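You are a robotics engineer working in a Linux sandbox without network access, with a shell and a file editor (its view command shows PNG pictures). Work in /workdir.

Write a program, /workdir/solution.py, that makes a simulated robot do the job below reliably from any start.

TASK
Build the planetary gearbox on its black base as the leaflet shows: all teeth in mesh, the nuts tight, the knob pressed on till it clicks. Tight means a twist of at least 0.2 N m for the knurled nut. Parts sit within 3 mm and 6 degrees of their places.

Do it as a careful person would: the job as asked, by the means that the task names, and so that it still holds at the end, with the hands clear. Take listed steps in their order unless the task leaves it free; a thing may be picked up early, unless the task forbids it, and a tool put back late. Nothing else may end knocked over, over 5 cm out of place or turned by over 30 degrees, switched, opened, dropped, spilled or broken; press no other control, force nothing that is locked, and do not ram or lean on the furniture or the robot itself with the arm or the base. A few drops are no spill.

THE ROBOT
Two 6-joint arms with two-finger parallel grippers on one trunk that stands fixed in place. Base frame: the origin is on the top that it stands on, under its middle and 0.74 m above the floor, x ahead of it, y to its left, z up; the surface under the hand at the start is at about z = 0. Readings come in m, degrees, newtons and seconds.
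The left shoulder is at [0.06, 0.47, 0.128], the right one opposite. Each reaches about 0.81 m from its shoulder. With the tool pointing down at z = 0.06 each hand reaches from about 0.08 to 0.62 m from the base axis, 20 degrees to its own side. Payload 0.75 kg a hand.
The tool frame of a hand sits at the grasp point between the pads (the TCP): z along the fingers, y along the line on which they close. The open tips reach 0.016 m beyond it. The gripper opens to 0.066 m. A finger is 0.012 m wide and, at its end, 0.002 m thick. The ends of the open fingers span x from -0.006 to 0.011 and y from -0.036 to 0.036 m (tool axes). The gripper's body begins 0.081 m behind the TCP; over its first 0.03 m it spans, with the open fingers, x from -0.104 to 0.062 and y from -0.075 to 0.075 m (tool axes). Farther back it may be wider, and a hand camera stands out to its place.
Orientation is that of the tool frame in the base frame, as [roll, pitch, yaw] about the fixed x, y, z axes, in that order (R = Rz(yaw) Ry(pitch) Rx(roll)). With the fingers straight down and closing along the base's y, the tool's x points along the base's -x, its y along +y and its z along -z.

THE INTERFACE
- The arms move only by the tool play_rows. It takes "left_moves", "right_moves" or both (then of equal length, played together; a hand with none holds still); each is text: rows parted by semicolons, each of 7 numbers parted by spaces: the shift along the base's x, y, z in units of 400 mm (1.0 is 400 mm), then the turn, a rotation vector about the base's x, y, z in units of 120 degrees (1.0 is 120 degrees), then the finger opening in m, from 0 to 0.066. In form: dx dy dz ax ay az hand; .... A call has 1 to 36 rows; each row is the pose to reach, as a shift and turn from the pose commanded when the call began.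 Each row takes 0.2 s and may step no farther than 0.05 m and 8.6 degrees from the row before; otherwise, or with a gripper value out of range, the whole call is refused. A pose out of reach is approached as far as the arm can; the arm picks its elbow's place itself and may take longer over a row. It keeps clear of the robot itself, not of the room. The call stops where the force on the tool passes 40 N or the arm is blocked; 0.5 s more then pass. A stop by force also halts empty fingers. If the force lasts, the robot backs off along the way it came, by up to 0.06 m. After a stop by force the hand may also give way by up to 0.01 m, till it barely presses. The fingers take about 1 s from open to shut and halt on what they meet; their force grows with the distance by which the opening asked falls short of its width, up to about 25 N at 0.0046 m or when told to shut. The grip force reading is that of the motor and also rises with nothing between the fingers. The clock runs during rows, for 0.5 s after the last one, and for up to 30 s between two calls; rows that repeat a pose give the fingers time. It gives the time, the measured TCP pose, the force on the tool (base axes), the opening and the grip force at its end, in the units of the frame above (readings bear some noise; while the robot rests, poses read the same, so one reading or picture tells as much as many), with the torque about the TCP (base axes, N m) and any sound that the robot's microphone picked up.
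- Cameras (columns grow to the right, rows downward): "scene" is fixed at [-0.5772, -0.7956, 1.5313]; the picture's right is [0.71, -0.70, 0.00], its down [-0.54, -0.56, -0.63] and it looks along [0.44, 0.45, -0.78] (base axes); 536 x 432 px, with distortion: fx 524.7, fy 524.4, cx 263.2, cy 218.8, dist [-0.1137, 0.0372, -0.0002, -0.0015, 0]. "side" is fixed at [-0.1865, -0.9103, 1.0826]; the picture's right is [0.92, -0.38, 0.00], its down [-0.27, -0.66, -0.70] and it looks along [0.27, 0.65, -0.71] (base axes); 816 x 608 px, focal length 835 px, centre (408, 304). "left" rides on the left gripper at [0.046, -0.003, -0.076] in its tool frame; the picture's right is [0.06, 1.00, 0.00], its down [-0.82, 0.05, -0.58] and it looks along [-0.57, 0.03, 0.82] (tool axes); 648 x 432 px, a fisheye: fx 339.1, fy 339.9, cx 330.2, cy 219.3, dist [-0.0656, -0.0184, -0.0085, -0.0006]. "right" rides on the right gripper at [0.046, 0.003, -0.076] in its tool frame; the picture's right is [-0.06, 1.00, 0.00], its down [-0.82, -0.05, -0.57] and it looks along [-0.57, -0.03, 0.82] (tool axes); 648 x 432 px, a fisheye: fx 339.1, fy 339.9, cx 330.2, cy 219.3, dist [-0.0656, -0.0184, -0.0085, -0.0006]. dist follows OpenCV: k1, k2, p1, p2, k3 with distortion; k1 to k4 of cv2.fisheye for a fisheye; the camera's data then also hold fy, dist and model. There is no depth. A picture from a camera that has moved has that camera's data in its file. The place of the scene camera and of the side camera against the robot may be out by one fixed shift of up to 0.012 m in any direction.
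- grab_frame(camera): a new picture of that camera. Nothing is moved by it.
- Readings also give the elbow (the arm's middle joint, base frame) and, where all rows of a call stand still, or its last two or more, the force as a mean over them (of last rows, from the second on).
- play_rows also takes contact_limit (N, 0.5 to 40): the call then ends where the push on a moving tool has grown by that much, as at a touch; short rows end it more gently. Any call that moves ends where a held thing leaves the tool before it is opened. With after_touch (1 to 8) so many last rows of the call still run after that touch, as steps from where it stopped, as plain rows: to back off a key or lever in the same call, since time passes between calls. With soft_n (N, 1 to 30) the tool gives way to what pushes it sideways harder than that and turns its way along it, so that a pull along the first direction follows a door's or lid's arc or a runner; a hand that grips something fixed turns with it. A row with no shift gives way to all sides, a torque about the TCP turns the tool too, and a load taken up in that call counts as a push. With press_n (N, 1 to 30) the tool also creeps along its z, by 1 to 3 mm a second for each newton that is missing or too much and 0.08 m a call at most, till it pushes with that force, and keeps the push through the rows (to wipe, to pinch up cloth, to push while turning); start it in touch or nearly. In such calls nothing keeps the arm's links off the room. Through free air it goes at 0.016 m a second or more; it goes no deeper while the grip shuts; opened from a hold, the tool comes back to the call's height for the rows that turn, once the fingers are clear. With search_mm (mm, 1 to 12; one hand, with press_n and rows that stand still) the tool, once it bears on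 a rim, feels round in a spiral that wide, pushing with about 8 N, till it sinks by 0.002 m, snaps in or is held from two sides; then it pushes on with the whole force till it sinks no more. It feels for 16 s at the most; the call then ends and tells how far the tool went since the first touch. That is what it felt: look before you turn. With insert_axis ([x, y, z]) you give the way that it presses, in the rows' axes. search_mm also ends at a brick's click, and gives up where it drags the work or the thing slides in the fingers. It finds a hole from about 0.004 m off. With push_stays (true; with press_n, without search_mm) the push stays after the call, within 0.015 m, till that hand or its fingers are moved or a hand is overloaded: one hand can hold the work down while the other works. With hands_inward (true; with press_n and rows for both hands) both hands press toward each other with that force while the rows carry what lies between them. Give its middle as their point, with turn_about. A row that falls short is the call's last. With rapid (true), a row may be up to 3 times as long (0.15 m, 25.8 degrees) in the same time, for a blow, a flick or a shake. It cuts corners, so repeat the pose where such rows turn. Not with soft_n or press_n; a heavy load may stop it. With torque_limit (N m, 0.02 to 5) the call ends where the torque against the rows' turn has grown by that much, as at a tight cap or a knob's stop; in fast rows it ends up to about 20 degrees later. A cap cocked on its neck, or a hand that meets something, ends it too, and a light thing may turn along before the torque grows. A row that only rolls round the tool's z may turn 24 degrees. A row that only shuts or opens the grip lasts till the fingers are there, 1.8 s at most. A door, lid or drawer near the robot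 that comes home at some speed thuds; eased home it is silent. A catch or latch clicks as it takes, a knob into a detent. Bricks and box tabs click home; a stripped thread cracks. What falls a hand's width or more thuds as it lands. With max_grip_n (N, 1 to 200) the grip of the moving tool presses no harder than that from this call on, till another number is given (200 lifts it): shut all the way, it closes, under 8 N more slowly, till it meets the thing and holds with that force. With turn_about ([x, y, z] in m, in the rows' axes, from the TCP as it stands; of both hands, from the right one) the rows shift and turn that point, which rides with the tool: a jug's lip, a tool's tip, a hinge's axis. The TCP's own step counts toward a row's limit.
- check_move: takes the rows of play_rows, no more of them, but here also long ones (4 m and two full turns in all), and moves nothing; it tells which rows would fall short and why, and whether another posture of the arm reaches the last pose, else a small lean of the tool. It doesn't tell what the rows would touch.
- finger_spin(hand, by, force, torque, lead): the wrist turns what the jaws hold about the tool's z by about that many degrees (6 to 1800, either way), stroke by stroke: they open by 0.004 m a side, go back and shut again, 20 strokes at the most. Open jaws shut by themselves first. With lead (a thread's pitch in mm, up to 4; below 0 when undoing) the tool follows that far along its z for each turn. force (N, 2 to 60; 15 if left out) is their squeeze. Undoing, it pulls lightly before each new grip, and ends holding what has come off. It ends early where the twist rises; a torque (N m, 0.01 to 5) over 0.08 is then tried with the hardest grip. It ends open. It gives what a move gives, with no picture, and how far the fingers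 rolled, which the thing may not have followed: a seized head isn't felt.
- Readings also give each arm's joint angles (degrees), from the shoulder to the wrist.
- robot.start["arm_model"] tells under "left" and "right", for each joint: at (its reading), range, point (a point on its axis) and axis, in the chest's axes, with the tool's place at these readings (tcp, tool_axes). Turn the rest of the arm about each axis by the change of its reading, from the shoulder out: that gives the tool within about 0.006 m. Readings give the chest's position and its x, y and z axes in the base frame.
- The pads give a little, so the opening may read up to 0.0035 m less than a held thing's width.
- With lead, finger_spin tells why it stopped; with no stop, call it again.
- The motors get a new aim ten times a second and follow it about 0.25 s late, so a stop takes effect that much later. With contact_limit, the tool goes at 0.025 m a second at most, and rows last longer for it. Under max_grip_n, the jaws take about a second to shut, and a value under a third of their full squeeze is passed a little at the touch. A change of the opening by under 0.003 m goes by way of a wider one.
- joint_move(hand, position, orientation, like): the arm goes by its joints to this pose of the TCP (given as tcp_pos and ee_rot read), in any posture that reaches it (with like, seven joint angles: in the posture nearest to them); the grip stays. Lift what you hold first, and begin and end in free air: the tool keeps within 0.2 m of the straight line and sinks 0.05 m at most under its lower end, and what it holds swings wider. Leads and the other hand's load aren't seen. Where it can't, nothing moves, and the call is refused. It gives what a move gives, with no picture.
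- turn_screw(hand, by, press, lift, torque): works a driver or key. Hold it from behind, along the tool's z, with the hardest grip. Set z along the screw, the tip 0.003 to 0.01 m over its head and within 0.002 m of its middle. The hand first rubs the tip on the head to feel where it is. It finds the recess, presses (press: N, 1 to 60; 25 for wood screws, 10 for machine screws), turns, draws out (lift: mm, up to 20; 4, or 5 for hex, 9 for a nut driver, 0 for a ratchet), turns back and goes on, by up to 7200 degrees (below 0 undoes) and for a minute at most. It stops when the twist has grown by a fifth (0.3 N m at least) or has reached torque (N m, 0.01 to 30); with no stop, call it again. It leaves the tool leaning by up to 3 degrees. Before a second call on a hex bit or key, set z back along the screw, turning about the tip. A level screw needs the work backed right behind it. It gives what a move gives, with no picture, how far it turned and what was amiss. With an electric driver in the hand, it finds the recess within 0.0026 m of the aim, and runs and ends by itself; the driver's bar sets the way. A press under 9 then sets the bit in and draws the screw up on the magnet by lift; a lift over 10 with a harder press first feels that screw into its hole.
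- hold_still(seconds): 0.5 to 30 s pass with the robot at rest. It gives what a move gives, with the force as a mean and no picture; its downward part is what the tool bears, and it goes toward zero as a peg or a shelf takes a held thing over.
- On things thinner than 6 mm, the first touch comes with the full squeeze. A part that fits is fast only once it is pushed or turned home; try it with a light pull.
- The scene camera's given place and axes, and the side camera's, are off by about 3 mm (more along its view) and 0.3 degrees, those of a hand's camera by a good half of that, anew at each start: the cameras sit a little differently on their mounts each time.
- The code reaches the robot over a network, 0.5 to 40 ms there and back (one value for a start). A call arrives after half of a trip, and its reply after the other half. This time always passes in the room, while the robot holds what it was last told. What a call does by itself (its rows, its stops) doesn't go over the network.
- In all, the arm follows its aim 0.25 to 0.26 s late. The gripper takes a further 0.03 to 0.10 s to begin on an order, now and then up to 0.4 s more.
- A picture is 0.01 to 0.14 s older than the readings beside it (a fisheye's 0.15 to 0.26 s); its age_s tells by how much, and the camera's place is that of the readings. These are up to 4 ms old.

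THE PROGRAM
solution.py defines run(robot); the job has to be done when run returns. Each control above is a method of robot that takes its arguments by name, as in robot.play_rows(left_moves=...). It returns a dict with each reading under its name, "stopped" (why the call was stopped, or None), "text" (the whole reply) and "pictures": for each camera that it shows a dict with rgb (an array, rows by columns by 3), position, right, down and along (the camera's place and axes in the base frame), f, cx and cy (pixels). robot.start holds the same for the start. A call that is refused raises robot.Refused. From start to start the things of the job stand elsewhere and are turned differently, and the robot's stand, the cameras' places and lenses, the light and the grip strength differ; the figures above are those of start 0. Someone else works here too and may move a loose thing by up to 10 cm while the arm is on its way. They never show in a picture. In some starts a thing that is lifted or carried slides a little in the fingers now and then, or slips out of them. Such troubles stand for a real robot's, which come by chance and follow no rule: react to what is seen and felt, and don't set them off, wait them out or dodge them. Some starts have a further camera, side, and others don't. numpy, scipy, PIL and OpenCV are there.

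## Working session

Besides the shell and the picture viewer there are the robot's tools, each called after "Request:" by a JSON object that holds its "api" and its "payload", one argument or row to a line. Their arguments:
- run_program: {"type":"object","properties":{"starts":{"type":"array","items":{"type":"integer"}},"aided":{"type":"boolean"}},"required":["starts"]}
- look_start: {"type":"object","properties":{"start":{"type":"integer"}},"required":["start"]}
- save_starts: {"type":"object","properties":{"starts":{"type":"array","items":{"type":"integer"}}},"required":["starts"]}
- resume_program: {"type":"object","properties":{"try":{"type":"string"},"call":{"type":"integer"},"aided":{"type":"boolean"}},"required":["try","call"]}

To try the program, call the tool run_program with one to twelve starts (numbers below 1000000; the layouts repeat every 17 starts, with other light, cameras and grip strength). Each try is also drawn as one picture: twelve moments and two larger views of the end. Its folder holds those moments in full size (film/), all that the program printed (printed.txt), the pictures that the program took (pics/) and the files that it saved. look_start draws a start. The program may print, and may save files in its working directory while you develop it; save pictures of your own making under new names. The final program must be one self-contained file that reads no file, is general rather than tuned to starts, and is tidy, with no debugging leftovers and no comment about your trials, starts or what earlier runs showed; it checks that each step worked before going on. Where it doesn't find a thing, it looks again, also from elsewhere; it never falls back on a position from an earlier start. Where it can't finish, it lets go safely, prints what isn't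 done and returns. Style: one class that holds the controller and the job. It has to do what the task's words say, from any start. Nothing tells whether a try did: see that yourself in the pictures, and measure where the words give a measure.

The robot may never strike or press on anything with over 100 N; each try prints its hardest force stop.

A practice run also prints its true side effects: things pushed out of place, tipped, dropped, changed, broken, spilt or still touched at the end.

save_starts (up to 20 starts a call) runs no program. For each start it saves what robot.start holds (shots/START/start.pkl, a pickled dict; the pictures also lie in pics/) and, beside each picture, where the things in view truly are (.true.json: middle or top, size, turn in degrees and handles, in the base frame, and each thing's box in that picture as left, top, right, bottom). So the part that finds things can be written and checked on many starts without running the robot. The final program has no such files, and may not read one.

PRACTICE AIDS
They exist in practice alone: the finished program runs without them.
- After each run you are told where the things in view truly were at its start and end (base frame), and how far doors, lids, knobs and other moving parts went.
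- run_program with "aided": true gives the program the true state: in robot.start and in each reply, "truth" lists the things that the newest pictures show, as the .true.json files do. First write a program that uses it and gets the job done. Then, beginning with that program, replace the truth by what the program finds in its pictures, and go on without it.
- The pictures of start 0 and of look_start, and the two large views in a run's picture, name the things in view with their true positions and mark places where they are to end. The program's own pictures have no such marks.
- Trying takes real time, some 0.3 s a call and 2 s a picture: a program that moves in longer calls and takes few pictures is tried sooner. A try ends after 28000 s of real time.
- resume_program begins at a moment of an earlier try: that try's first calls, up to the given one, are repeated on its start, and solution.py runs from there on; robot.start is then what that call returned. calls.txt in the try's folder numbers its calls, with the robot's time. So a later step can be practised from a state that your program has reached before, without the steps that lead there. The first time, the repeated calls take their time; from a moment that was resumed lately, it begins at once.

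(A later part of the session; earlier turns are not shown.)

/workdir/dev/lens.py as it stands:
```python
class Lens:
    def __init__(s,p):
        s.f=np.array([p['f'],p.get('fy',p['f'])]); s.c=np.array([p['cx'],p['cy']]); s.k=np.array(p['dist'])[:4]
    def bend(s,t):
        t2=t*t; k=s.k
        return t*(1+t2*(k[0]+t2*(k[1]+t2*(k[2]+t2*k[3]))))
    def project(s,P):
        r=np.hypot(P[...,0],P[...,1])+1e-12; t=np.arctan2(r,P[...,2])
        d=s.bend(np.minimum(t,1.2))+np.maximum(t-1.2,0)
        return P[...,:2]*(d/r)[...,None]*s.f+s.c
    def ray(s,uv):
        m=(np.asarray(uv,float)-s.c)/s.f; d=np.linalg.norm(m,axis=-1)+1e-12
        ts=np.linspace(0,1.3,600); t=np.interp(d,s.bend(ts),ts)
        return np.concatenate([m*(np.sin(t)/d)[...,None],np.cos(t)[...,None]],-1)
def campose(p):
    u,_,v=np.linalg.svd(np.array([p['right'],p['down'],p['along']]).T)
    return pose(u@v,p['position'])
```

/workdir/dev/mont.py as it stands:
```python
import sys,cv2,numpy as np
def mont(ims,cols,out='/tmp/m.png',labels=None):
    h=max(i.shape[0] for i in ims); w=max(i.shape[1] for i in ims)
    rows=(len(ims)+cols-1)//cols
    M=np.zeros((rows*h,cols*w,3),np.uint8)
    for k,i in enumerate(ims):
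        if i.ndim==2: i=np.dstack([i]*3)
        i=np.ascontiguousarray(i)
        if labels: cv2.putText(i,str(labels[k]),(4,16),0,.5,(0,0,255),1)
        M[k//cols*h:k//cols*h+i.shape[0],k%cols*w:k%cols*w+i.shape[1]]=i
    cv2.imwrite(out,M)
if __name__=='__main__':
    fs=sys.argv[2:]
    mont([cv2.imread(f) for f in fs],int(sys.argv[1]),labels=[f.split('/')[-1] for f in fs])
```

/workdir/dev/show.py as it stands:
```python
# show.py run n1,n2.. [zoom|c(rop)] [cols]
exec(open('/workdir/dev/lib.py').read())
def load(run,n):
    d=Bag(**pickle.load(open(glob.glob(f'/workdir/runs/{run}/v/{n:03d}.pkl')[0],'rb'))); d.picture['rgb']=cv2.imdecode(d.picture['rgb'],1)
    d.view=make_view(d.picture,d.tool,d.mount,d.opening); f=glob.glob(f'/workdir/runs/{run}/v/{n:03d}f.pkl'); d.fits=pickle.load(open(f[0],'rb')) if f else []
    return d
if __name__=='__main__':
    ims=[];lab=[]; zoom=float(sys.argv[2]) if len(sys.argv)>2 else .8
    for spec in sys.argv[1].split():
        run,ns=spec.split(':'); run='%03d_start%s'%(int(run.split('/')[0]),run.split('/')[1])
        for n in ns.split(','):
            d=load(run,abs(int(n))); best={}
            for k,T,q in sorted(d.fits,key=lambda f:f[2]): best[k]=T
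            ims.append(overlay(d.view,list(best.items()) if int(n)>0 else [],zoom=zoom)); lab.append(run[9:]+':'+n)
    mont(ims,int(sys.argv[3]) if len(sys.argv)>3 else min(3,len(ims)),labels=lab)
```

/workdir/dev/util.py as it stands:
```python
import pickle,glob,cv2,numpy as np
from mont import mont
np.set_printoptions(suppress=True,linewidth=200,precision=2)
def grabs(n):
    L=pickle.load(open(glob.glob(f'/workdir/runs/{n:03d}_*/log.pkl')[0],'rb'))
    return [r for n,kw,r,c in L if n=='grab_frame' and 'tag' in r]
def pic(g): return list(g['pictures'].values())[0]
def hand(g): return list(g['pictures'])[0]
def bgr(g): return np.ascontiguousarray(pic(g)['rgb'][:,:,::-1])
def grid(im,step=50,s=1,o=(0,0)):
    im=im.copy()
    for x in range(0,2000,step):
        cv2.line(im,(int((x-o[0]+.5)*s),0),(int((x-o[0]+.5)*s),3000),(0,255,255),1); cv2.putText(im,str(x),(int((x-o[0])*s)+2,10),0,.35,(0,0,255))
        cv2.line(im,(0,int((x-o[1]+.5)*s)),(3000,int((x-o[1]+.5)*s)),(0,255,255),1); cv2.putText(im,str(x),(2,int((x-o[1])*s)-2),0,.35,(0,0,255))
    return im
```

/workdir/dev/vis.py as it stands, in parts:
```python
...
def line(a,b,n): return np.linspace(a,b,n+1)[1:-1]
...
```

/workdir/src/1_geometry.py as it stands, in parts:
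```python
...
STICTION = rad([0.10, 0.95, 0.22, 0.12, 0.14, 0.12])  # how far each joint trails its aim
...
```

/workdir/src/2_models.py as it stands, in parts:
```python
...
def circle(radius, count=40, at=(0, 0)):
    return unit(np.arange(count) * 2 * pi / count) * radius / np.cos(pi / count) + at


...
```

View /tmp/m.png

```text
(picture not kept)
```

```bash
cd /workdir && grep -v "stops so far" runs/011_start0/dev.txt | cut -c1-200 | sed -n 1,90p; cat dev/bundle.py; sed -n 1,132p dev/vis.py
```

```text
 get_bearings t=0
 =get_bearings[19] ('[203.  -53.6   0. ]r[ 0.   0.  -0.7]', ['[-0.   0.1 -0.   0.7 -2.4  1.5]', '[ 0.   0.1  0.  -2.2  0.3 -0.9]'], ['bu', 'co', 'kn', 'mi', 'nu', 'nu', 'nu', 'ou', 'pl', 'pl', 'pl', '
 fit_part t=63 bush
   =plan[0] right cost 14 from [ 104.  -138.1] lean 0 q [ 82.   8. 121.  -0.  51.  37.] -> [71. 24. 94.  0. 63. -3.]
   pick t=63 right bush
     fit#1 bush 0.64 374 [-0.6  0.9 -0.4]r[ 0.  -0.  -2.2]
     fit#2 bush 0.62 490 [-0.5  0.   0.5]r[ 0.1 -0.1  4.9]
     =settle[7] True (0.8,0.8) [ 0.2 -0.4  0.1]r[-0.   0.1  0.1]
     =fingers[1] 30.0 -> 39.5
     fit#3 bush 0.67 451 [ 0.9  0.  -0.7]r[ 0.9 -1.6  0.3]
   =pick[14] True
   insert t=94 right
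     fit#4 bush 0.62 419 [-0.4 -0.4 -0. ]r[-0.8  1.4 -0. ]
     fit#4 base 0.62 472 [-0.6  0.4  1.8]r[ 0.2 -0.5  0. ]
     fit#5 bush 0.63 421 [-0.   0.1  0.5]r[ 0.6 -0.2 -0.4]
     fit#5 base 0.83 569 [-0.8  0.5  2.2]r[ 0.6 -0.2  0.5]
     =settle[2] True (0.4,1.2) [-0.1  0.1  0.6]r[0.2 0.1 0.1]
     lower t=108 right
       . 3 [203.1 -50.2  55.4] push [-0.3  0.  -0.6] F [0.6, -0.5, 4.6]
       . 3 [202.8 -49.1  54.3] push [-0.2 -0.3 -2.1] F [-0.7, 0.6, 5.4]
       . 3 [203.  -49.   50.9] push [-0.2 -0.3 -2.1] F [0.8, 3.8, 3.5]
       . 3 [202.9 -49.   46.9] push [-0.  -0.4 -2.1] F [0.7, 3.9, 4.7]
     =lower[4] left 5.0 of 14.0 off [-0.1  0.6  5. ]r[-0.1 -0.1 -0.3]
   =insert[12] True
   inspect t=118 right bush
     fit#6 base 0.62 736 [-0.5  0.7  2.2]r[ 0.  0. -0.]
     fit#6 bush 0.72 285 [ 0.2 -0.1 -0.2]r[-0.  -0.  -0.1]
     fit#6 bush 0.65 286 [ 0.1 -0.4 -1.5]r[-0.1  0.  -0.3]
     fit#6 bush 0.36 159 [-0.  -0.9 -1.4]r[-0.   0.  -0.3]
   =inspect[1] [ 0.2 -0.1 -0.2]r[-0.  -0.  -0.1]
 fit_part t=120 output carrier
   =plan[0] left cost 5 from [-77.2 164.7] lean 0 q [-116.    7.  123.   -0.   51.   47.] -> [-76.  42.  60.  -0.  77.  25.]
   pick t=120 left output carrier
     fit#7 output carrier 0.55 546 [ 6.7  0.9 -3.4]r[ 0.1 -0.1  0.2]
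     fit#8 output carrier 0.59 715 [ 0.2 -0.2 -0.6]r[ 0.2 -0.3  0. ]
     =settle[3] True (0.8,0.8) [ 0.4 -0.2  0.3]r[0.  0.  0.1]
     =fingers[1] 42.5 -> 52.3
     fit#9 output carrier 0.61 630 [ 0.5  0.2 -0.2]r[ 0.3 -0.9 -0.1]
   =pick[12] True
   insert t=146 left
     fit#10 output carrier 0.56 578 [-0.   0.4  0.5]r[ 0.4  0.2 -0. ]
     fit#10 base 0.64 699 [ 5.6  2.  -0.7]r[ 0.2 -0.3 -0.1]
     fit#11 output carrier 0.53 542 [-0.1  0.1  0.1]r[0.2 0.  0. ]
     fit#11 base 0.70 1055 [ 6.   2.5 -0.3]r[ 0.3 -0.5  0.3]
     =settle[2] True (0.4,1.2) [-0.  -0.1 -1. ]r[-0.2  0.2 -0.1]
     lower t=165 left
       . 3 [196.6 -51.8  57.1] push [-0.6 -0.2 -0.5] F [2.5, -8.2, 3.5]
       . 3 [196.3 -53.   57. ] push [ 0.1 -0.6 -2.9] F [0.6, -2.5, 2.2]
       . 3 [196.  -52.9  54.4] push [ 1.  -0.6 -2.7] F [-3.6, 15.1, -1.2]
       . 3 [196.7 -53.   51.7] push [ 0.8  0.2 -4.3] F [-2.0, 4.6, 1.5]
       . 3 [196.8 -51.9  48. ] push [ 1.  -0.7 -4.6] F [-3.3, 10.0, 0.9]
     =lower[5] left 2.2 of 14.5 off [-0.   1.   2.2]r[ 0.2  0.2 -0.3]
   =insert[16] True
   inspect t=176 left output carrier
     fit#12 base 0.56 820 [ 5.6  2.2 -0.7]r[ 0.3 -0.3  0.1]
     fit#12 output carrier 0.66 482 [0.1 0.3 0.3]r[-0.   0.  -0.3]
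     fit#12 output carrier 0.64 470 [ 0.1  0.6 -1.2]r[ 0.   0.  -0.3]
     fit#12 output carrier 0.49 361 [ 0.1  1.2 -2.3]r[ 0.  -0.  -0.3]
   =inspect[1] [0.1 0.3 0.3]r[-0.   0.  -0.3]
 fit_part t=179 ring
   =plan[0] right cost 3 from [ 212.2 -393.4] lean 0 q [  9. -22. 154.   0.  49.  -1.] -> [64. 20. 95. -0. 64. 10.]
   pick t=179 right ring
     fit#13 ring 0.62 1155 [-1.4  1.5 -1.2]r[ 0.   0.1 -0. ]
     fit#14 ring 0.59 1144 [-0.6  0.7 -0.1]r[0.2 0.2 0.1]
     =settle[0] True (0.8,0.8) [ 0.  -0.5 -0.2]r[0.  0.  0.4]
     =fingers[1] 3.3 -> 12.3
     fit#15 ring 0.15 229 [ 1.9  0.2 -0.4]r[ 0.8 -0.7 -0.3]
   =pick[6] False
 Traceback (most recent call last):
  File "solution.py", line 1276, in run
    try: d.build()
         ~~~~~~~^^
  File "solution.py", line 1208, in build
    seat = self.build_stage(carrier, 28 * MM)
  File "solution.py", line 1191, in build_stage
    ring = self.fit_part("ring", [upright(z=floor)], STUD_TOP, 1 * MM)
  File "solution.py", line 1260, in g
    try: r = f(s, *a, **k)
             ~^^^^^^^^^^^^
  File "solution.py", line 1173, in fit_part
    raise RuntimeError("lost")
RuntimeError: lost

from util import *; from kin import *
exec(open('/workdir/dev/lens.py').read()); exec(open('/workdir/dev/vis.py').read())
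import inspect
def view(g): h=hand(g); return View(pic(g),MOUNT[h],g['reading'][h+'_opening'])
def coarse(v,S,T,reach=40,yaws=(0,),scales=(1,),margin=9):
    best=(-1,T)
    for y in yaws:
      for sc in scales:
        U=T@pose(rz(rad(y))); U[:3,3]*=sc; k=v.edges(S,U,margin=margin)
        if len(k)<10: continue
        P,uv,n,w=v.trace(S,U,k); s,d=v.slide(uv,n,w,reach); c=uv.mean(0)
        if s>best[0]: best=(s,pose(turn_between(v.lens.ray(c),v.lens.ray(c+d)))@U)
    return best
def bundle(fn,par,free,views,Ts,sched=(8,8,6,6,4,4,3,3,2,2,2),rs=5,margin=9,psig=3):
    par={**{k:p.default for k,p in inspect.signature(fn).parameters.items()},**par}; Ts=[T.copy() for T in Ts]; T0=[T.copy() for T in Ts]; nf=len(free); p0=dict(par)
    for reach in sched:
        S=fn(**par); D=[]
        for f in free:
            for e in (.01,-.01):
                P=fn(**{**par,f:par[f]+e}).P
                if len(P)==len(S.P): break
            D.append((P-S.P)/e)
        H=np.zeros((nf+6*len(views),)*2); b=np.zeros(len(H)); H[:nf,:nf]=np.eye(nf)/psig**2; b[:nf]=[(p0[f]-par[f])/psig**2 for f in free]; q=[]
        for i,(v,T) in enumerate(zip(views,Ts)):
            ix=np.r_[:nf,nf+6*i:nf+6*i+6]; pr=np.r_[[1/.03**2]*3,[1/rad(rs)**2]*2,1/rad(5)**2]; H[ix[nf:],ix[nf:]]+=pr; E=inv(T)@T0[i]; b[ix[nf:]]+=pr*np.r_[E[:3,3],logm(E[:3,:3])]
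            k=v.edges(S,T,margin=margin)
            if len(k)<5: q.append(0); continue
            P,uv,n,w0=v.trace(S,T,k); d,st=v.match(uv,n,reach); c=max(.35,reach/5)
            w=w0*st/(1+(d/c)**2)/8/.3**2; G=v.slope(P,n)@T[:3,:3]
            J=np.c_[np.array([(G*x[k]).sum(1) for x in D]).reshape(nf,len(k)).T,G,np.cross(S.P[k],G)]
            H[np.ix_(ix,ix)]+=J.T@(J*w[:,None]); b[ix]+=J.T@(w*d); q.append((w0*st*np.exp(-.5*(d/.6)**2)).sum()/w0.sum())
        x=np.linalg.solve(H,b)
        for j,f in enumerate(free): par[f]+=x[j]
        for i in range(len(views)): y=x[nf+6*i:nf+6*i+6]; Ts[i]=Ts[i]@pose(expm(y[3:]),y[:3])
    sd=np.sqrt(np.diag(np.linalg.inv(H)))
    if free: print(fn.__name__,' '.join(f'{f}={par[f]:.2f}({sd[j]:.2f})' for j,f in enumerate(free)),'q',np.round(q,2))
    return par,Ts,q
def overlay(v,S,T,size=None,zoom=1,flip=False):
    k=v.edges(S,T,margin=6); P,uv,n,w=v.trace(S,T,k)
    if size:
        c=(uv.max(0)+uv.min(0))/2; zoom=size/(np.ptp(uv,axis=0).max()+16); o=c-size/2/zoom; dim=(size,size)
    else: o=np.zeros(2); dim=(int(648*zoom),int(432*zoom))
    im=cv2.warpAffine(np.ascontiguousarray(v.rgb[:,:,::-1]),np.c_[np.eye(2)*zoom,-o*zoom],dim,flags=cv2.INTER_CUBIC)
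    for p in (uv-o)*zoom: cv2.circle(im,tuple(np.round(p*16).astype(int)),16,(255,0,255),-1,cv2.LINE_AA,4)
    return im[::-1,::-1] if flip else im
MM=1e-3
def apply(T,P): return P@T[:3,:3].T+T[:3,3]
def unit(a): return np.stack([np.cos(a),np.sin(a)],-1)
def circle(r,n=40,at=(0,0)): return unit(np.arange(n)*2*np.pi/n)*r/np.cos(np.pi/n)+at
def arc(r,a,b,n,at=(0,0)): return unit(np.linspace(a,b,n))*r+at
def line(a,b,n): return np.linspace(a,b,n+1)[1:-1]
def around(piece,n): return np.vstack([np.asarray(piece)@rz(2*np.pi*k/n)[:2,:2].T for k in range(n)])
def three(r): return unit(np.arange(3)*2*np.pi/3)*r
class Shape:
    """prisms: (z0,z1,outline,[holes],weights(top,foot,side))"""
    def __init__(s,prisms,cell=.25):
        P,T,N,N2,K,W,I=[],[],[],[],[],[],[]
        s.radius=max(np.linalg.norm(p[2],axis=1).max() for p in prisms)*MM
        s.height=max(p[1] for p in prisms)*MM
        s.cell=cell*MM; s.half=int(s.radius/s.cell)+3
        s.low=np.full((2*s.half+1,)*2,9,'f4'); s.high=-s.low
        for index,(z0,z1,outline,holes,(top,foot,side)) in enumerate(prisms):
            m=np.zeros(s.low.shape,'u1')
            for k,loop in enumerate([outline]+list(holes)):
                cv2.fillPoly(m,[np.round((loop/cell+s.half)*16).astype('i4')],int(k==0),shift=4)
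                a=loop[::-1] if k else loop; b=np.roll(a,-1,0); t=b-a; length=np.linalg.norm(t,axis=1); t=np.c_[t/length[:,None],0*length]
                n=t[:,[1,0,2]]*[1,-1,0]; one=np.ones(len(a))
                rows=[((a+b)/2,z1,t,n,1,top*length),((a+b)/2,z0,t,n,-1,foot*length)]
                count=max(1,int((z1-z0)/3+.77))
                rows+=[(a,z0+(z1-z0)*(i+.5)/count,0*t+[0,0,1],np.roll(n,1,0),0,one*side*(z1-z0)/count) for i in range(count)]
                for xy,z,tt,n2,kind,w in rows:
                    if w.any():
                        P.append(np.c_[xy,one*z]*MM); T.append(tt); N.append(n); N2.append(n2); K.append(one*kind); W.append(w*MM); I.append(one*index)
            s.low[m>0]=np.minimum(s.low[m>0],z0*MM); s.high[m>0]=np.maximum(s.high[m>0],z1*MM)
        s.P,s.T,s.N,s.N2,s.K,s.W,s.I=map(np.concatenate,(P,T,N,N2,K,W,I))
    def hides(s,P,eye):
        d=eye-P; d=d/np.linalg.norm(d,axis=1)[:,None]
        a=(d[:,:2]**2).sum(1)+1e-12; b=(d[:,:2]*P[:,:2]).sum(1); disc=b*b-a*((P[:,:2]**2).sum(1)-s.radius**2)
        root=np.sqrt(np.maximum(disc,0)); dz=np.where(abs(d[:,2])<1e-9,1e-9,d[:,2]); u,v=-P[:,2]/dz,(s.height-P[:,2])/dz
        t0=np.maximum(np.maximum((-b-root)/a,np.minimum(u,v)),0); t1=np.minimum((-b+root)/a,np.maximum(u,v))
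        k=np.nonzero(t1>t0+1e-5)[0]; out=np.zeros(len(P),bool)
        if len(k):
            t=t0[k,None]+(t1-t0)[k,None]*np.linspace(.03,.995,36)**1.5
            Q=P[k,None].astype('f4')+(t[...,None]*d[k,None]).astype('f4')
            ij=(Q[...,:2]/s.cell+(s.half+.5)).astype('i4'); at=ij[...,1]*len(s.low)+ij[...,0]
            out[k]=((Q[...,2]>s.low.ravel()[at])&(Q[...,2]<s.high.ravel()[at])).any(1)
        return out
    def visible(s,eye):
        d=eye-s.P; f1=(d*s.N).sum(1)>0; f2=(d*s.N2).sum(1)>0
        convex=s.N2[:,0]*s.N[:,1]-s.N2[:,1]*s.N[:,0]>0
        k=np.nonzero(np.where(s.K==0,(f1!=f2)&convex,f1|(d[:,2]*s.K>0)))[0]
        return k[~s.hides(s.lifted(k),eye)]
    def lifted(s,k): return s.P[k]+.25*MM*(s.N[k]+s.N2[k])+[0,0,.15*MM]

def gear(root,w0,mid,w1,tip,w2,n): return around([(root,-w0),(mid,-w1),(tip,-w2),(tip,w2),(mid,w1),(root,w0)],n)
def spider(reach,r,notch,n=8):
    c=unit(np.pi/3)*notch; v=c-[reach,0]; a=np.arctan2(v[1],v[0])-np.arccos(r/np.linalg.norm(v)); e=arc(r,-a,a,11,(reach,0))
    return around(np.vstack([[c*[1,-1]],line(c*[1,-1],e[0],n),e,line(e[-1],c,n)]),3)
ALL=(1,1,1)
def m_base(half=74.7,t=3.9,screw=66.05,sr=4.8,sz=6.7,R=74.8,z0=12.5,z1=28.1,hole=16.05,pcd=65,sr1=3.7,sz1=86,sr2=3.7,sz2=98,phase=0):
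    sq=around(np.linspace([half,-half],[half,half],31)[:-1],4)
    return Shape([(0,t,sq,[],(.6,1,0)),(z0,z1,circle(R,120),[circle(hole)],(1,.3,1)),(t,z0,circle(40),[],(0,0,0))]+[(t,sz,circle(sr,16,c),[],(1,0,0)) for c in around([(screw,screw)],4)]+[p for c in three(pcd)@rz(rad(phase))[:2,:2].T for p in((z1,sz1,circle(sr1,20,c),[],(0,.3,1)),(sz1,sz2,circle(sr2,20,c),[],(1,0,1)))],.4)
def m_planet(root=11.7,w0=1.8,w1=1.6,tip=17,w2=.4,z0=1,z1=15,bore=5.,hub=11.85):
    return Shape([(z0,z1,gear(root,w0,14.5,w1,tip,w2,12),[circle(9)][:0],ALL),(15.5,16,circle(hub),[circle(bore,24)],(1,0,0))])
def m_sun(root=11.7,w0=1.8,w1=1.6,tip=17,w2=.4,z0=1,z1=15,hub=11.85,h=16,r1=6,z2=40,r2=4.5,z3=51):
    return Shape([(z0,z1,gear(root,w0,14.5,w1,tip,w2,12),[],ALL),(z1,h,circle(hub),[],(.5,0,0)),(h,z2,circle(r1,24),[],ALL),(z2,z3,circle(r2,24),[],(1,.5,1))])
def m_ring(R=56,pcd=65,lug=9,hole=4.6,root=48,w0=1.2,tip=42.8,w1=3.2,z0=1,z1=22,phase=0,rim=48):
    a=np.arcsin(lug/R); e=arc(lug,-np.pi/2,np.pi/2,11,(pcd,0)); o=arc(R,a,2*np.pi/3-a,34)
    out=around(np.vstack([line(o[0]*[1,-1],e[0],2),e,line(e[-1],o[0],2),o]),3)
    g=around([(tip,-w1),((tip+root)/2,-(w0+w1)/2-.1),(root,-w0),(root,w0),((tip+root)/2,(w0+w1)/2+.1),(tip,w1)],36)@rz(rad(phase))[:2,:2].T
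    S=Shape([(0,24,out,[circle(rim,72)]+[circle(hole,20,c) for c in three(pcd)],ALL),(z0,z1,circle(50,24),[g],(.4,.7,.3))])
    return S
def m_carrier(pcd=30,r=7.5,notch=14,z0=18,z1=23,pin=4,top=38,under=0,phase=0,tip=17):
    low=(0,z0,circle(under),[],(0,1,1)) if under else (1,z0,gear(11.7,1.8,14.5,1.6,tip,.4,12)@rz(rad(phase))[:2,:2].T,[],(0,1,1))
    return Shape([(z0,z1,spider(pcd,r,notch),[],ALL),low]+[(z1,top,circle(pin,20,c),[],(1,.5,1)) for c in three(pcd)])
def m_cover(pcd=65,r=10.7,notch=12.4,t=5,hole=4.6,hub=15,bore=6.6,top=18,z0=0):
    return Shape([(z0,t,spider(pcd,r,notch,16),[circle(hole,20,c) for c in three(pcd)]+[circle(bore,24)],ALL),(t,top,circle(hub),[circle(bore,24)],(1,.3,1))])
def m_bush(R=20,r=15.5,bore=10.5,z=14,z0=0):
    return Shape([(z,16,circle(R,56),[circle(bore)],(1,.5,1)),(z0,z,circle(r),[],(0,1,1))])
def m_nut(R=13,r=8,bore=4,z=5,top=15.5):
    return Shape([(z,top,circle(R,48),[],ALL),(0,z,circle(r),[],(0,1,1)),(15.9,16,circle(bore,24),[],(1,0,0))])
def m_knob(R=21,r=11,z=14,top=26):
    return Shape([(z,top,circle(R,60),[],ALL),(0,z,circle(r),[],(0,1,1))])

MOUNT={'left':pose(expm([-.4901,-.461,1.4599]),[.0464,-.0028,-.076]),'right':pose(expm([-.469,-.4971,1.5744]),[.0464,.0028,-.076])}
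FINGER=np.array([[4.7,0,16.5],[4.7,1.7,16.5],[15,24.3,-35],[26.6,25,-46.7],[27,60,-47],[0,60,-80],[-28,7,-62],[-5.2,0,16.5]])*MM
class View:
    def __init__(s,p,mount,opening):
        s.lens=Lens(p); s.rgb=p['rgb']; s.img=cv2.GaussianBlur(p['rgb'].astype('f4'),(0,0),.7); s.read=campose(p)
        H,Wd=s.rgb.shape[:2]; m=np.zeros((H,Wd),'u1'); cv2.circle(m,tuple(s.lens.c.astype(int)),322,1,-1)
        for sg in(1,-1):
            F=(FINGER+[0,opening/2,0])*[1,sg,1]; F=np.linspace(F,np.roll(F,-1,0),10,axis=1).reshape(-1,3)
            cv2.fillPoly(m,[np.round(s.lens.project(apply(inv(mount),F))).astype('i4')],0)
        m[[0,-1]]=0; m[:,[0,-1]]=0
        s.clear=cv2.distanceTransform(m,cv2.DIST_L2,3); s._maps=None
    def room(s,uv):
        H,W=s.clear.shape
        return s.clear[np.clip(np.round(uv[:,1]),0,H-1).astype(int),np.clip(np.round(uv[:,0]),0,W-1).astype(int)]
    def edges(s,shape,T,others=(),margin=5):
        """T: shape in camera frame"""
        k=shape.visible(inv(T)[:3,3]); k=k[s.room(s.lens.project(apply(T,shape.P[k])))>margin]
        for o,U in others:
            V=inv(U); k=k[~o.hides(apply(V@T,shape.lifted(k)),V[:3,3])]
        return k
    def trace(s,shape,T,k):
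        P=apply(T,shape.P[k]); uv=s.lens.project(P); t=(s.lens.project(P+1e-5*shape.T[k]@T[:3,:3].T)-uv)/1e-5
        l=np.linalg.norm(t,axis=1)+1e-9
        return P,uv,t[:,::-1]*[1,-1]/l[:,None],np.minimum(l*shape.W[k],8)
    def match(s,uv,n,reach):
        o=np.arange(-reach-1.5,reach+1.6,.5); t=n[:,::-1]*[1,-1]
        prof=sum(cv2.remap(s.img,((uv+a*t)[:,None]+o[:,None]*n[:,None]).astype('f4'),None,cv2.INTER_CUBIC,borderMode=cv2.BORDER_REPLICATE) for a in(-1,0,1))/3
        g=np.linalg.norm(prof[:,2:]-prof[:,:-2],axis=2)*100/(prof[:,1:-1].mean(2)+40)
        a,b,c=g[:,:-2],g[:,1:-1],g[:,2:]; o=o[2:-2]
        strength=np.where((b>=a)&(b>c),b*b/(b*b+64),0)
        j=(strength*b**.25*np.exp(-.5*(o/(.6*reach))**2)).argmax(1); i=np.arange(len(j))
        a,b,c=a[i,j],b[i,j],c[i,j]
        return o[j]+np.clip(.25*(a-c)/np.minimum(a-2*b+c,-1e-6),-.5,.5),strength[i,j]
    def maps(s):
        if s._maps is None:
            sc=(100/8/(s.img.mean(2)+40))[...,None]; gx=cv2.Sobel(s.img,-1,1,0)*sc; gy=cv2.Sobel(s.img,-1,0,1)*sc
            xx,xy,yy=(gx*gx).sum(2),(gx*gy).sum(2),(gy*gy).sum(2); s._maps=[]
            for c,d in unit(np.arange(12)*np.pi/12):
                e=(c*c*xx+2*c*d*xy+d*d*yy).astype('f4'); m=e/(e+100)*(e/(xx+yy+1e-3))**4
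                m[s.clear<4]=.15; s._maps.append(cv2.GaussianBlur(m,(0,0),.8))
            s._maps=np.pad(np.array(s._maps),((0,0),(80,80),(80,80)),constant_values=.15)
        return s._maps
    def slide(s,uv,n,w,reach):
        maps=s.maps(); b=np.round(np.arctan2(n[:,1],n[:,0])*12/np.pi).astype(int)%12; size=2*reach+1
        total=np.zeros((size,size),'f4'); step=max(1,len(uv)//250)
        for (x,y),j,a in zip(np.round(uv[::step]).astype(int)+80-reach,b[::step],w[::step].astype('f4')): total+=a*maps[j,y:y+size,x:x+size]
        y,x=np.unravel_index(total.argmax(),total.shape)
        return total[y,x]/(w[::step].sum()+1e-9),np.array([x,y])-reach
    def slope(s,P,n):
        uv=s.lens.project(P)
        return np.stack([((s.lens.project(P+1e-6*e)-uv)*n).sum(1)/1e-6 for e in np.eye(3)],1)
def turn_between(a,b):
    c=np.cross(a,b); return expm(c/(np.linalg.norm(c)+1e-12)*np.arctan2(np.linalg.norm(c),a@b))
```

```bash
cd /workdir && grep -v "stops so far" runs/011_start12/dev.txt | grep -v "^ *\. " | grep -E "fit_part|=plan|=lower|=inspect|base|STOP" | cut -c1-150 | sed -n 20,120p
```

```text
     =lower[12] left 0.7 of 70.5 off [-0.4 -0.4  0.6]r[-0.1 -0.1  0. ]
     fit#20 base 0.56 670 [-0.8  0.6  3.3]r[-0.5  0.3 -0. ]
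   =inspect[1] [-0.2 -0.5  0.8]r[ 0.1 -0.1  0. ]
 fit_part t=296 planet
   =plan[0] right cost 10 from [183.2   7.6] lean 16 q [74. 25. 97.  3. 42. -8.] -> [57. 30. 82. -3. 53. 10.]
     fit#24 base 0.60 1223 [-1.6  0.6  3.5]r[-0.2  0.6  0.2]
     fit#25 base 0.56 1158 [-1.3  1.   3.5]r[-0.4  0.4 -0. ]
     =lower[11] left 7.6 of 17.0 off [-1.2 -1.1  7.6]r[-0.5  0.3  0.1]
     fit#26 base 0.56 1335 [-1.4  0.8  3.9]r[-0.8  0.7  0.1]
   =inspect[1] [-0.2 -1.   7. ]r[-0.   0.  -2.3]
 fit_part t=361 planet
   =plan[0] right cost 11 from [ 200.8 -415.5] lean 16 q [ 16.  -9. 146.   2.  59.   6.] -> [54. 41. 61.  9. 91. 34.]
     fit#30 base 0.54 1334 [-0.9  1.2  3.7]r[-0.5  0.7 -0. ]
     fit#31 base 0.56 1434 [-0.7  1.5  4. ]r[-0.2  0.4  0. ]
     =lower[5] left 7.3 of 17.0 off [ 0.4 -0.9  7.2]r[ 0.1  0.3 -0.1]
     fit#32 base 0.57 1864 [-1.3  1.3  3.5]r[-0.6  0.3 -0. ]
   =inspect[1] [ 0.4 -1.1  3.5]r[-0. -0. -2.]
 fit_part t=411 planet
   =plan[0] right cost 13 from [ 135.8 -343.6] lean 16 q [ 52. -10. 148.   3.  58.   8.] -> [ 59.  34.  74. -16.  76. -75.]
     fit#36 base 0.58 1239 [-0.5  1.3  3.7]r[-0.5 -0.2 -0.1]
     fit#37 base 0.57 1408 [-0.5  1.4  4.1]r[-0.5 -0.  -0.1]
     =lower[5] left 2.8 of 17.0 off [-0.9 -0.3  2.9]r[-0.2  0.5  0.8]
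     fit#38 base 0.59 1829 [-0.7  1.1  3.6]r[ 0.1 -0.2 -0.2]
   =inspect[1] [ 0.  -0.2  3.4]r[0.  0.  0.6]
 fit_part t=466 middle carrier
   =plan[0] right cost 2 from [ 446. -141.] lean 0 q [38. 37. 72.  0. 71.  1.] -> [54. 33. 73. -0. 74. 31.]
     fit#42 base 0.58 1024 [-1.2  0.8  3.2]r[-0.1  0.2  0. ]
     fit#43 base 0.53 1410 [-1.3  1.   3.2]r[-0.2  0.4  0. ]
     =lower[4] left -0.5 of 16.0 off [ 0.2 -0.9 -0.4]r[-0.6 -0.   0.2]
     fit#44 base 0.57 1807 [-1.1  0.8  3.5]r[-0.3  0.4  0. ]
   =inspect[1] [-0.2 -0.8 -0.2]r[ 0.  -0.1  1.6]
 fit_part t=526 ring
   =plan[0] left cost 6 from [361.4 395.7] lean 0 q [ -7.   8. 120.  -0.  51.  39.] -> [-59.  42.  53.   0.  84. -64.]
     fit#48 base 0.60 697 [0.4 0.1 4.1]r[0.9 0.2 0.1]
     fit#49 base 0.63 740 [0.5 0.4 3.6]r[0.8 0.1 0.1]
     =lower[9] left 1.6 of 46.5 off [-0.3  0.8  1.4]r[-0.2 -0.1  0.1]
     fit#50 base 0.24 599 [0.6 0.8 1.5]r[0.3 0.  0. ]
   =inspect[1] [0.2 0.9 3.5]r[ 0.2  0.1 -0. ]
 fit_part t=603 planet
   =plan[0] right cost 17 from [119.7 -79.3] lean 16 q [ 79.  10. 121.   5.  33. -15.] -> [57. 28. 79. -5. 57. 19.]
     fit#54 base 0.46 945 [-1.4  1.2  3.2]r[-0.7  0.3 -0.1]
     fit#55 base 0.37 754 [-0.5  1.3  3.4]r[-1.  -0.5 -0.5]
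     =lower[12] left 7.6 of 18.0 off [-2.2  0.   7.6]r[ 0.1  0.1 -0. ]
     fit#56 base 0.40 960 [-0.1  1.6  2.8]r[0.1 0.1 0.3]
   =inspect[1] [-1.9  0.2  0. ]r[ 0.   0.  -2.5]
 fit_part t=676 planet
   =plan[0] left cost 17 from [490.1 -16.9] lean 32 q [-43.  48.  60. -23.  47.  46.] -> [-65.  35.  71.  12.  43. -22.]
     fit#60 base 0.52 881 [1.8 2.  4. ]r[ 0.6 -0.1  0.3]
     fit#61 base 0.31 608 [ 2.1 -2.4  0.4]r[-0.2 -0.2 -0.1]
     =lower[16] left 8.5 of 18.0 off [1.3 0.  8.5]r[ 0.4 -0.  -0.4]
     fit#62 base 0.45 832 [1.1 0.2 3.6]r[-0.6  0.6 -0.4]
   =inspect[1] [-0.3  1.1  7.4]r[-0.  -0.  -0.9]
 fit_part t=770 planet
   =plan[0] left cost 54 from [171.  323.4] lean 8 q [-55. -24. 157.   2.  39. -12.] -> [-65.  43.  52.   2.  77. -16.]
     fit#66 base 0.51 1287 [0.7 0.4 3.9]r[ 0.4 -0.1  0.1]
     fit#67 base 0.46 1217 [0.8 0.3 4.2]r[ 0.3 -0.   0.1]
     =lower[9] left 13.0 of 18.0 off [-0.2  0.  13.1]r[-0.2 -0.1 -0.1]
     fit#68 base 0.49 1290 [1.  0.8 4.4]r[0.1 0.1 0. ]
     =lower[10] left 12.8 of 18.0 off [ 0.  -1.1 12.8]r[-0.2  0.1  0.1]
     fit#69 base 0.42 1136 [0.9 0.5 3.8]r[ 0.3 -0.2  0.2]
     =lower[11] left 13.6 of 18.0 off [ 0.8 -0.6 13.6]r[-0.4 -0.3  0. ]
     fit#70 base 0.49 1321 [0.7 0.5 4.2]r[0.5 0.1 0.2]
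     =lower[8] left 11.6 of 18.0 off [ 0.6  0.1 11.6]r[-0.6 -0.3  0.3]
     fit#71 base 0.49 1297 [0.6 0.7 4. ]r[ 0.2  0.2 -0. ]
     =lower[10] left 11.6 of 18.0 off [ 0.7 -0.3 11.6]r[ 0.2 -0.2  0.6]
    self.fit_part("planet", seats, floor + 24 * MM, 7 * MM)
  File "solution.py", line 1176, in fit_part
```

```bash
cd /workdir && python dev/show.py "11/12:-25,-26,-32,-38,-43,-44,-50,-56" 1 2
```

```text
(no output)
```

View /tmp/m.png

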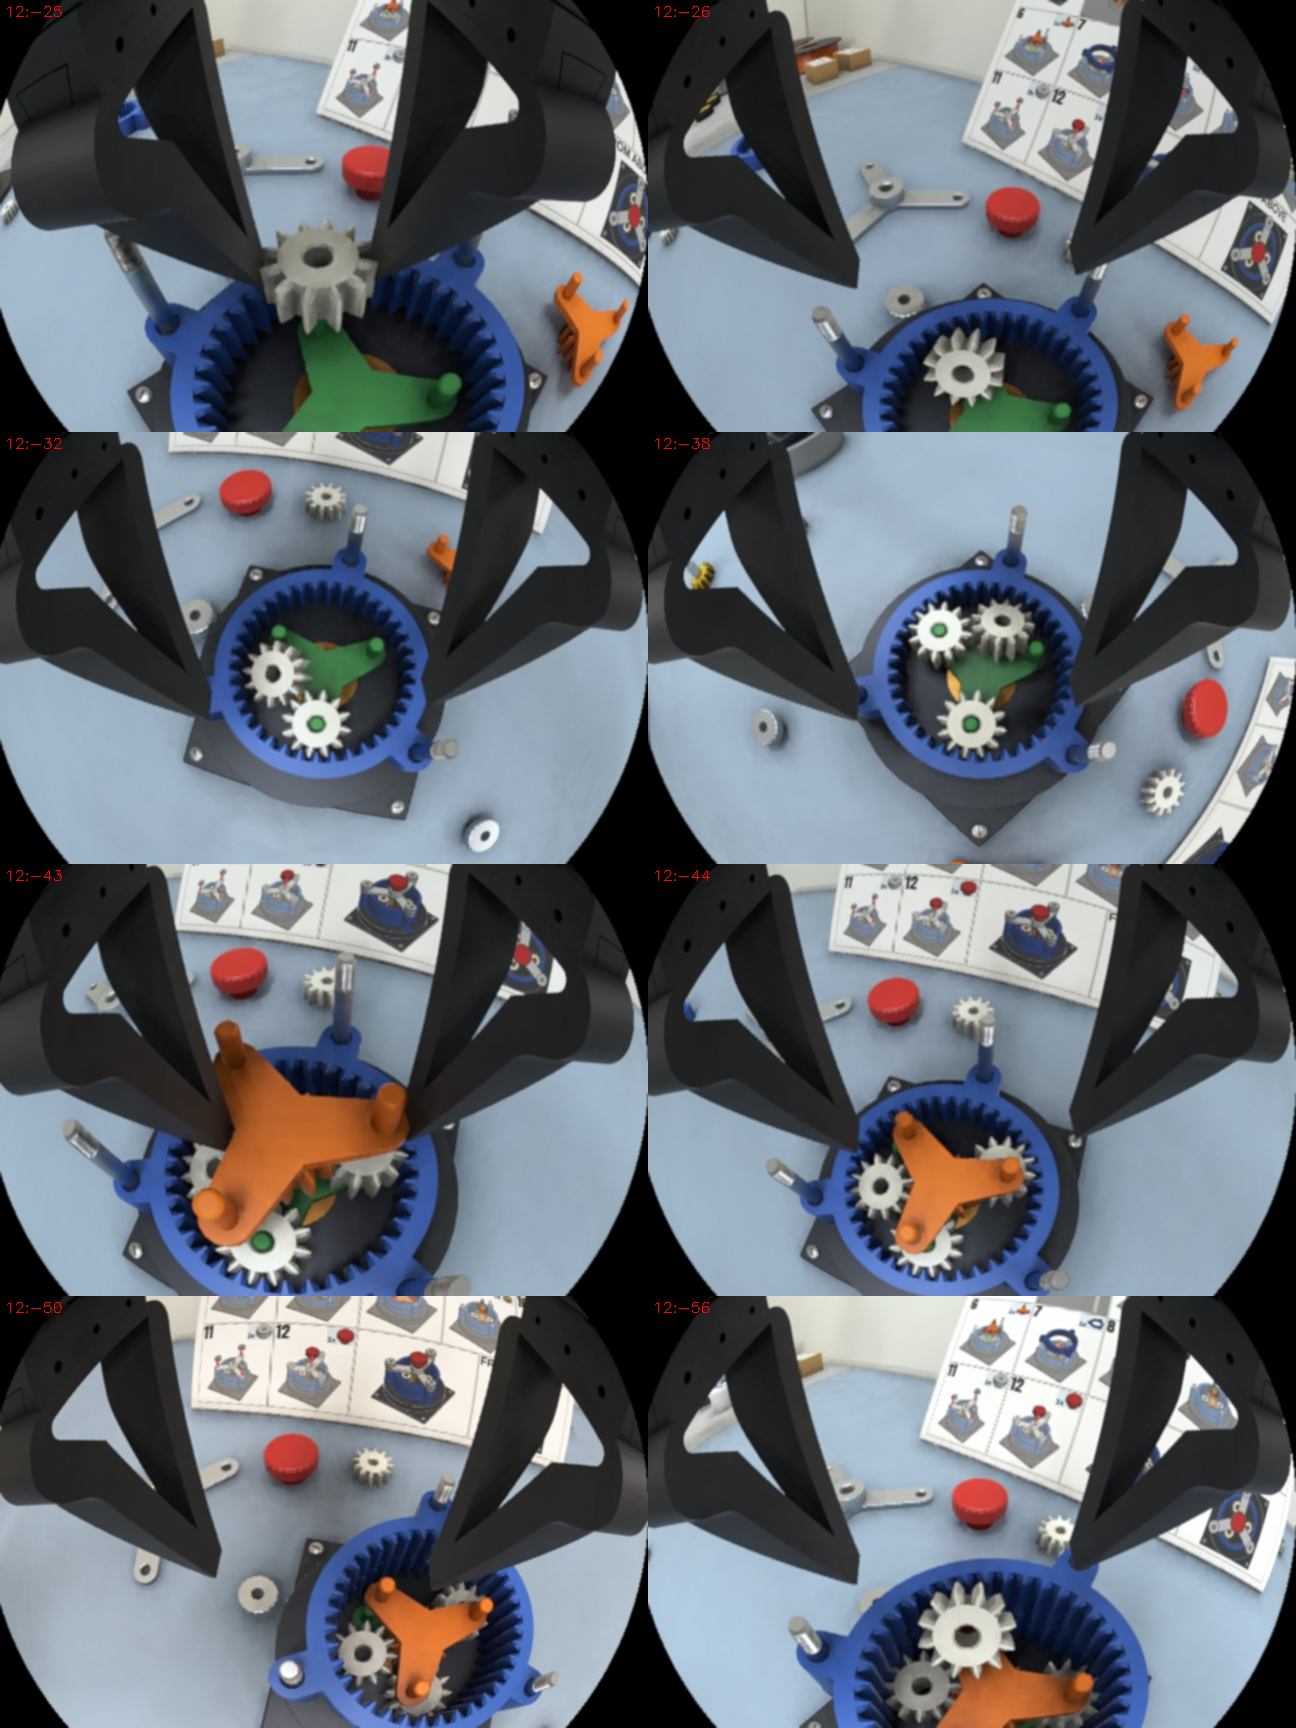

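```bash
cd /workdir && sed -n 60,64p runs/011_start12/calls.txt | cut -c1-300; grep -v "stops so far" runs/011_start12/dev.txt | grep -A22 "fit#25 planet" | cut -c1-150 | head -30; cat > /tmp/a.py <<'E'
exec(open('/workdir/dev/lib.py').read())
M=[]
for r in ('12','0','5'): M+=pickle.load(open(f'/workdir/runs/011_start{r}/moves.pkl','rb'))
S=[m for m in M if m[7]=='settle' and abs(m[6]-m[2]).max()<rad(1.5)]
print(len(S))
im=np.full((900,1350,3),255,'u1')
for j in range(6):
    ox,oy=225+450*(j%3),225+450*(j//3); sc=[400,110,250,250,250,250][j]
    cv2.line(im,(ox-220,oy),(ox+220,oy),(200,200,200)); cv2.line(im,(ox,oy-220),(ox,oy+220),(200,200,200))
    for s in(1,-1): cv2.line(im,(int(ox+s*deg(STICTION[j])*sc),oy),(int(ox+s*deg(STICTION[j])*sc+s*120),oy-s*120),(0,200,0))
    for m in S:
        x=deg(m[3][j]+m[4][j]); y=deg(m[6][j]-m[2][j]); 
        cv2.circle(im,(int(ox+np.clip(x*sc,-220,220)),int(oy-np.clip(y*sc,-220,220))),2,(0,0,255) if m[3][j]*x<0 else (255,0,0),-1)
    cv2.putText(im,f'q{j} half={220/sc:.2f}deg',(ox-220,oy-200),0,.6,(0,0,0))
cv2.imwrite('/tmp/m.png',im)
E
python /tmp/a.py
```

```text
60 78.0 s play_rows
61 79.3 s play_rows
62 80.4 s play_rows
63 81.5 s play_rows
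64 82.7 s play_rows
     fit#25 planet 0.50 489 [-0.4 -0.4  0.1]r[-0.8  0.7 -0.1]
     fit#25 base 0.56 1158 [-1.3  1.   3.5]r[-0.4  0.4 -0. ]
     =settle[2] True (0.4,1.2) [ 0.1  0.3 -0.5]r[ 0.  -0.  -0.3]
     lower t=330 right
       . 6 [353.6 -22.   82. ] push [-0.1 -1.3 -3.1] F [-2.9, -2.9, 4.9]
       . 3 [353.6 -23.2  82.1] push [-0.2 -1.5 -5.7] F [-5.6, -7.9, 3.4]
       . 14 [354.5 -22.4  82.2] push [-0.2 -1.5 -5.7] F [-2.1, -3.1, 4.3]
       . 3 [354.1 -22.8  80.3] push [-0.3 -1.5 -6.2] F [4.3, 4.9, 13.1]
       . 3 [353.8 -22.7  80.3] push [-0.5 -1.7 -8.6] F [2.2, 2.1, 12.0]
       . 3 [353.7 -22.8  80.2] push [ -0.6  -2.2 -11.1] F [-2.2, -3.6, 10.4]
       . 14 [353.4 -23.3  79.6] push [ -0.6  -2.3 -11.1] F [-3.9, -5.4, 9.5]
       . 3 [353.4 -23.2  79.5] push [ -0.4  -2.2 -13.5] F [-0.8, -0.6, 14.2]
       . 14 [353.3 -23.6  77.7] push [ -0.4  -2.2 -13.5] F [-4.7, -6.5, 12.2]
       . 3 [353.3 -23.6  77.5] push [  0.1  -1.9 -15.8] F [-1.7, -2.7, 18.5]
       . 14 [352.5 -24.3  71.6] push [  0.   -1.9 -15.8] F [-8.3, -10.1, 11.9]
     =lower[11] left 7.6 of 17.0 off [-1.2 -1.1  7.6]r[-0.5  0.3  0.1]
   =insert[18] True
   inspect t=358 right planet
     fit#26 base 0.56 1335 [-1.4  0.8  3.9]r[-0.8  0.7  0.1]
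     fit#26 planet 0.19 139 [1.7 0.5 0.1]r[-0.  -0.  -0.1]
     fit#26 planet 0.20 150 [ 0.8 -0.2  0.1]r[0.  0.  1.3]
     fit#26 planet 0.24 188 [-0.2 -1.   0.1]r[-0.  -0.  -2.3]
   =inspect[1] [-0.2 -1.   7. ]r[-0.   0.  -2.3]
296
```

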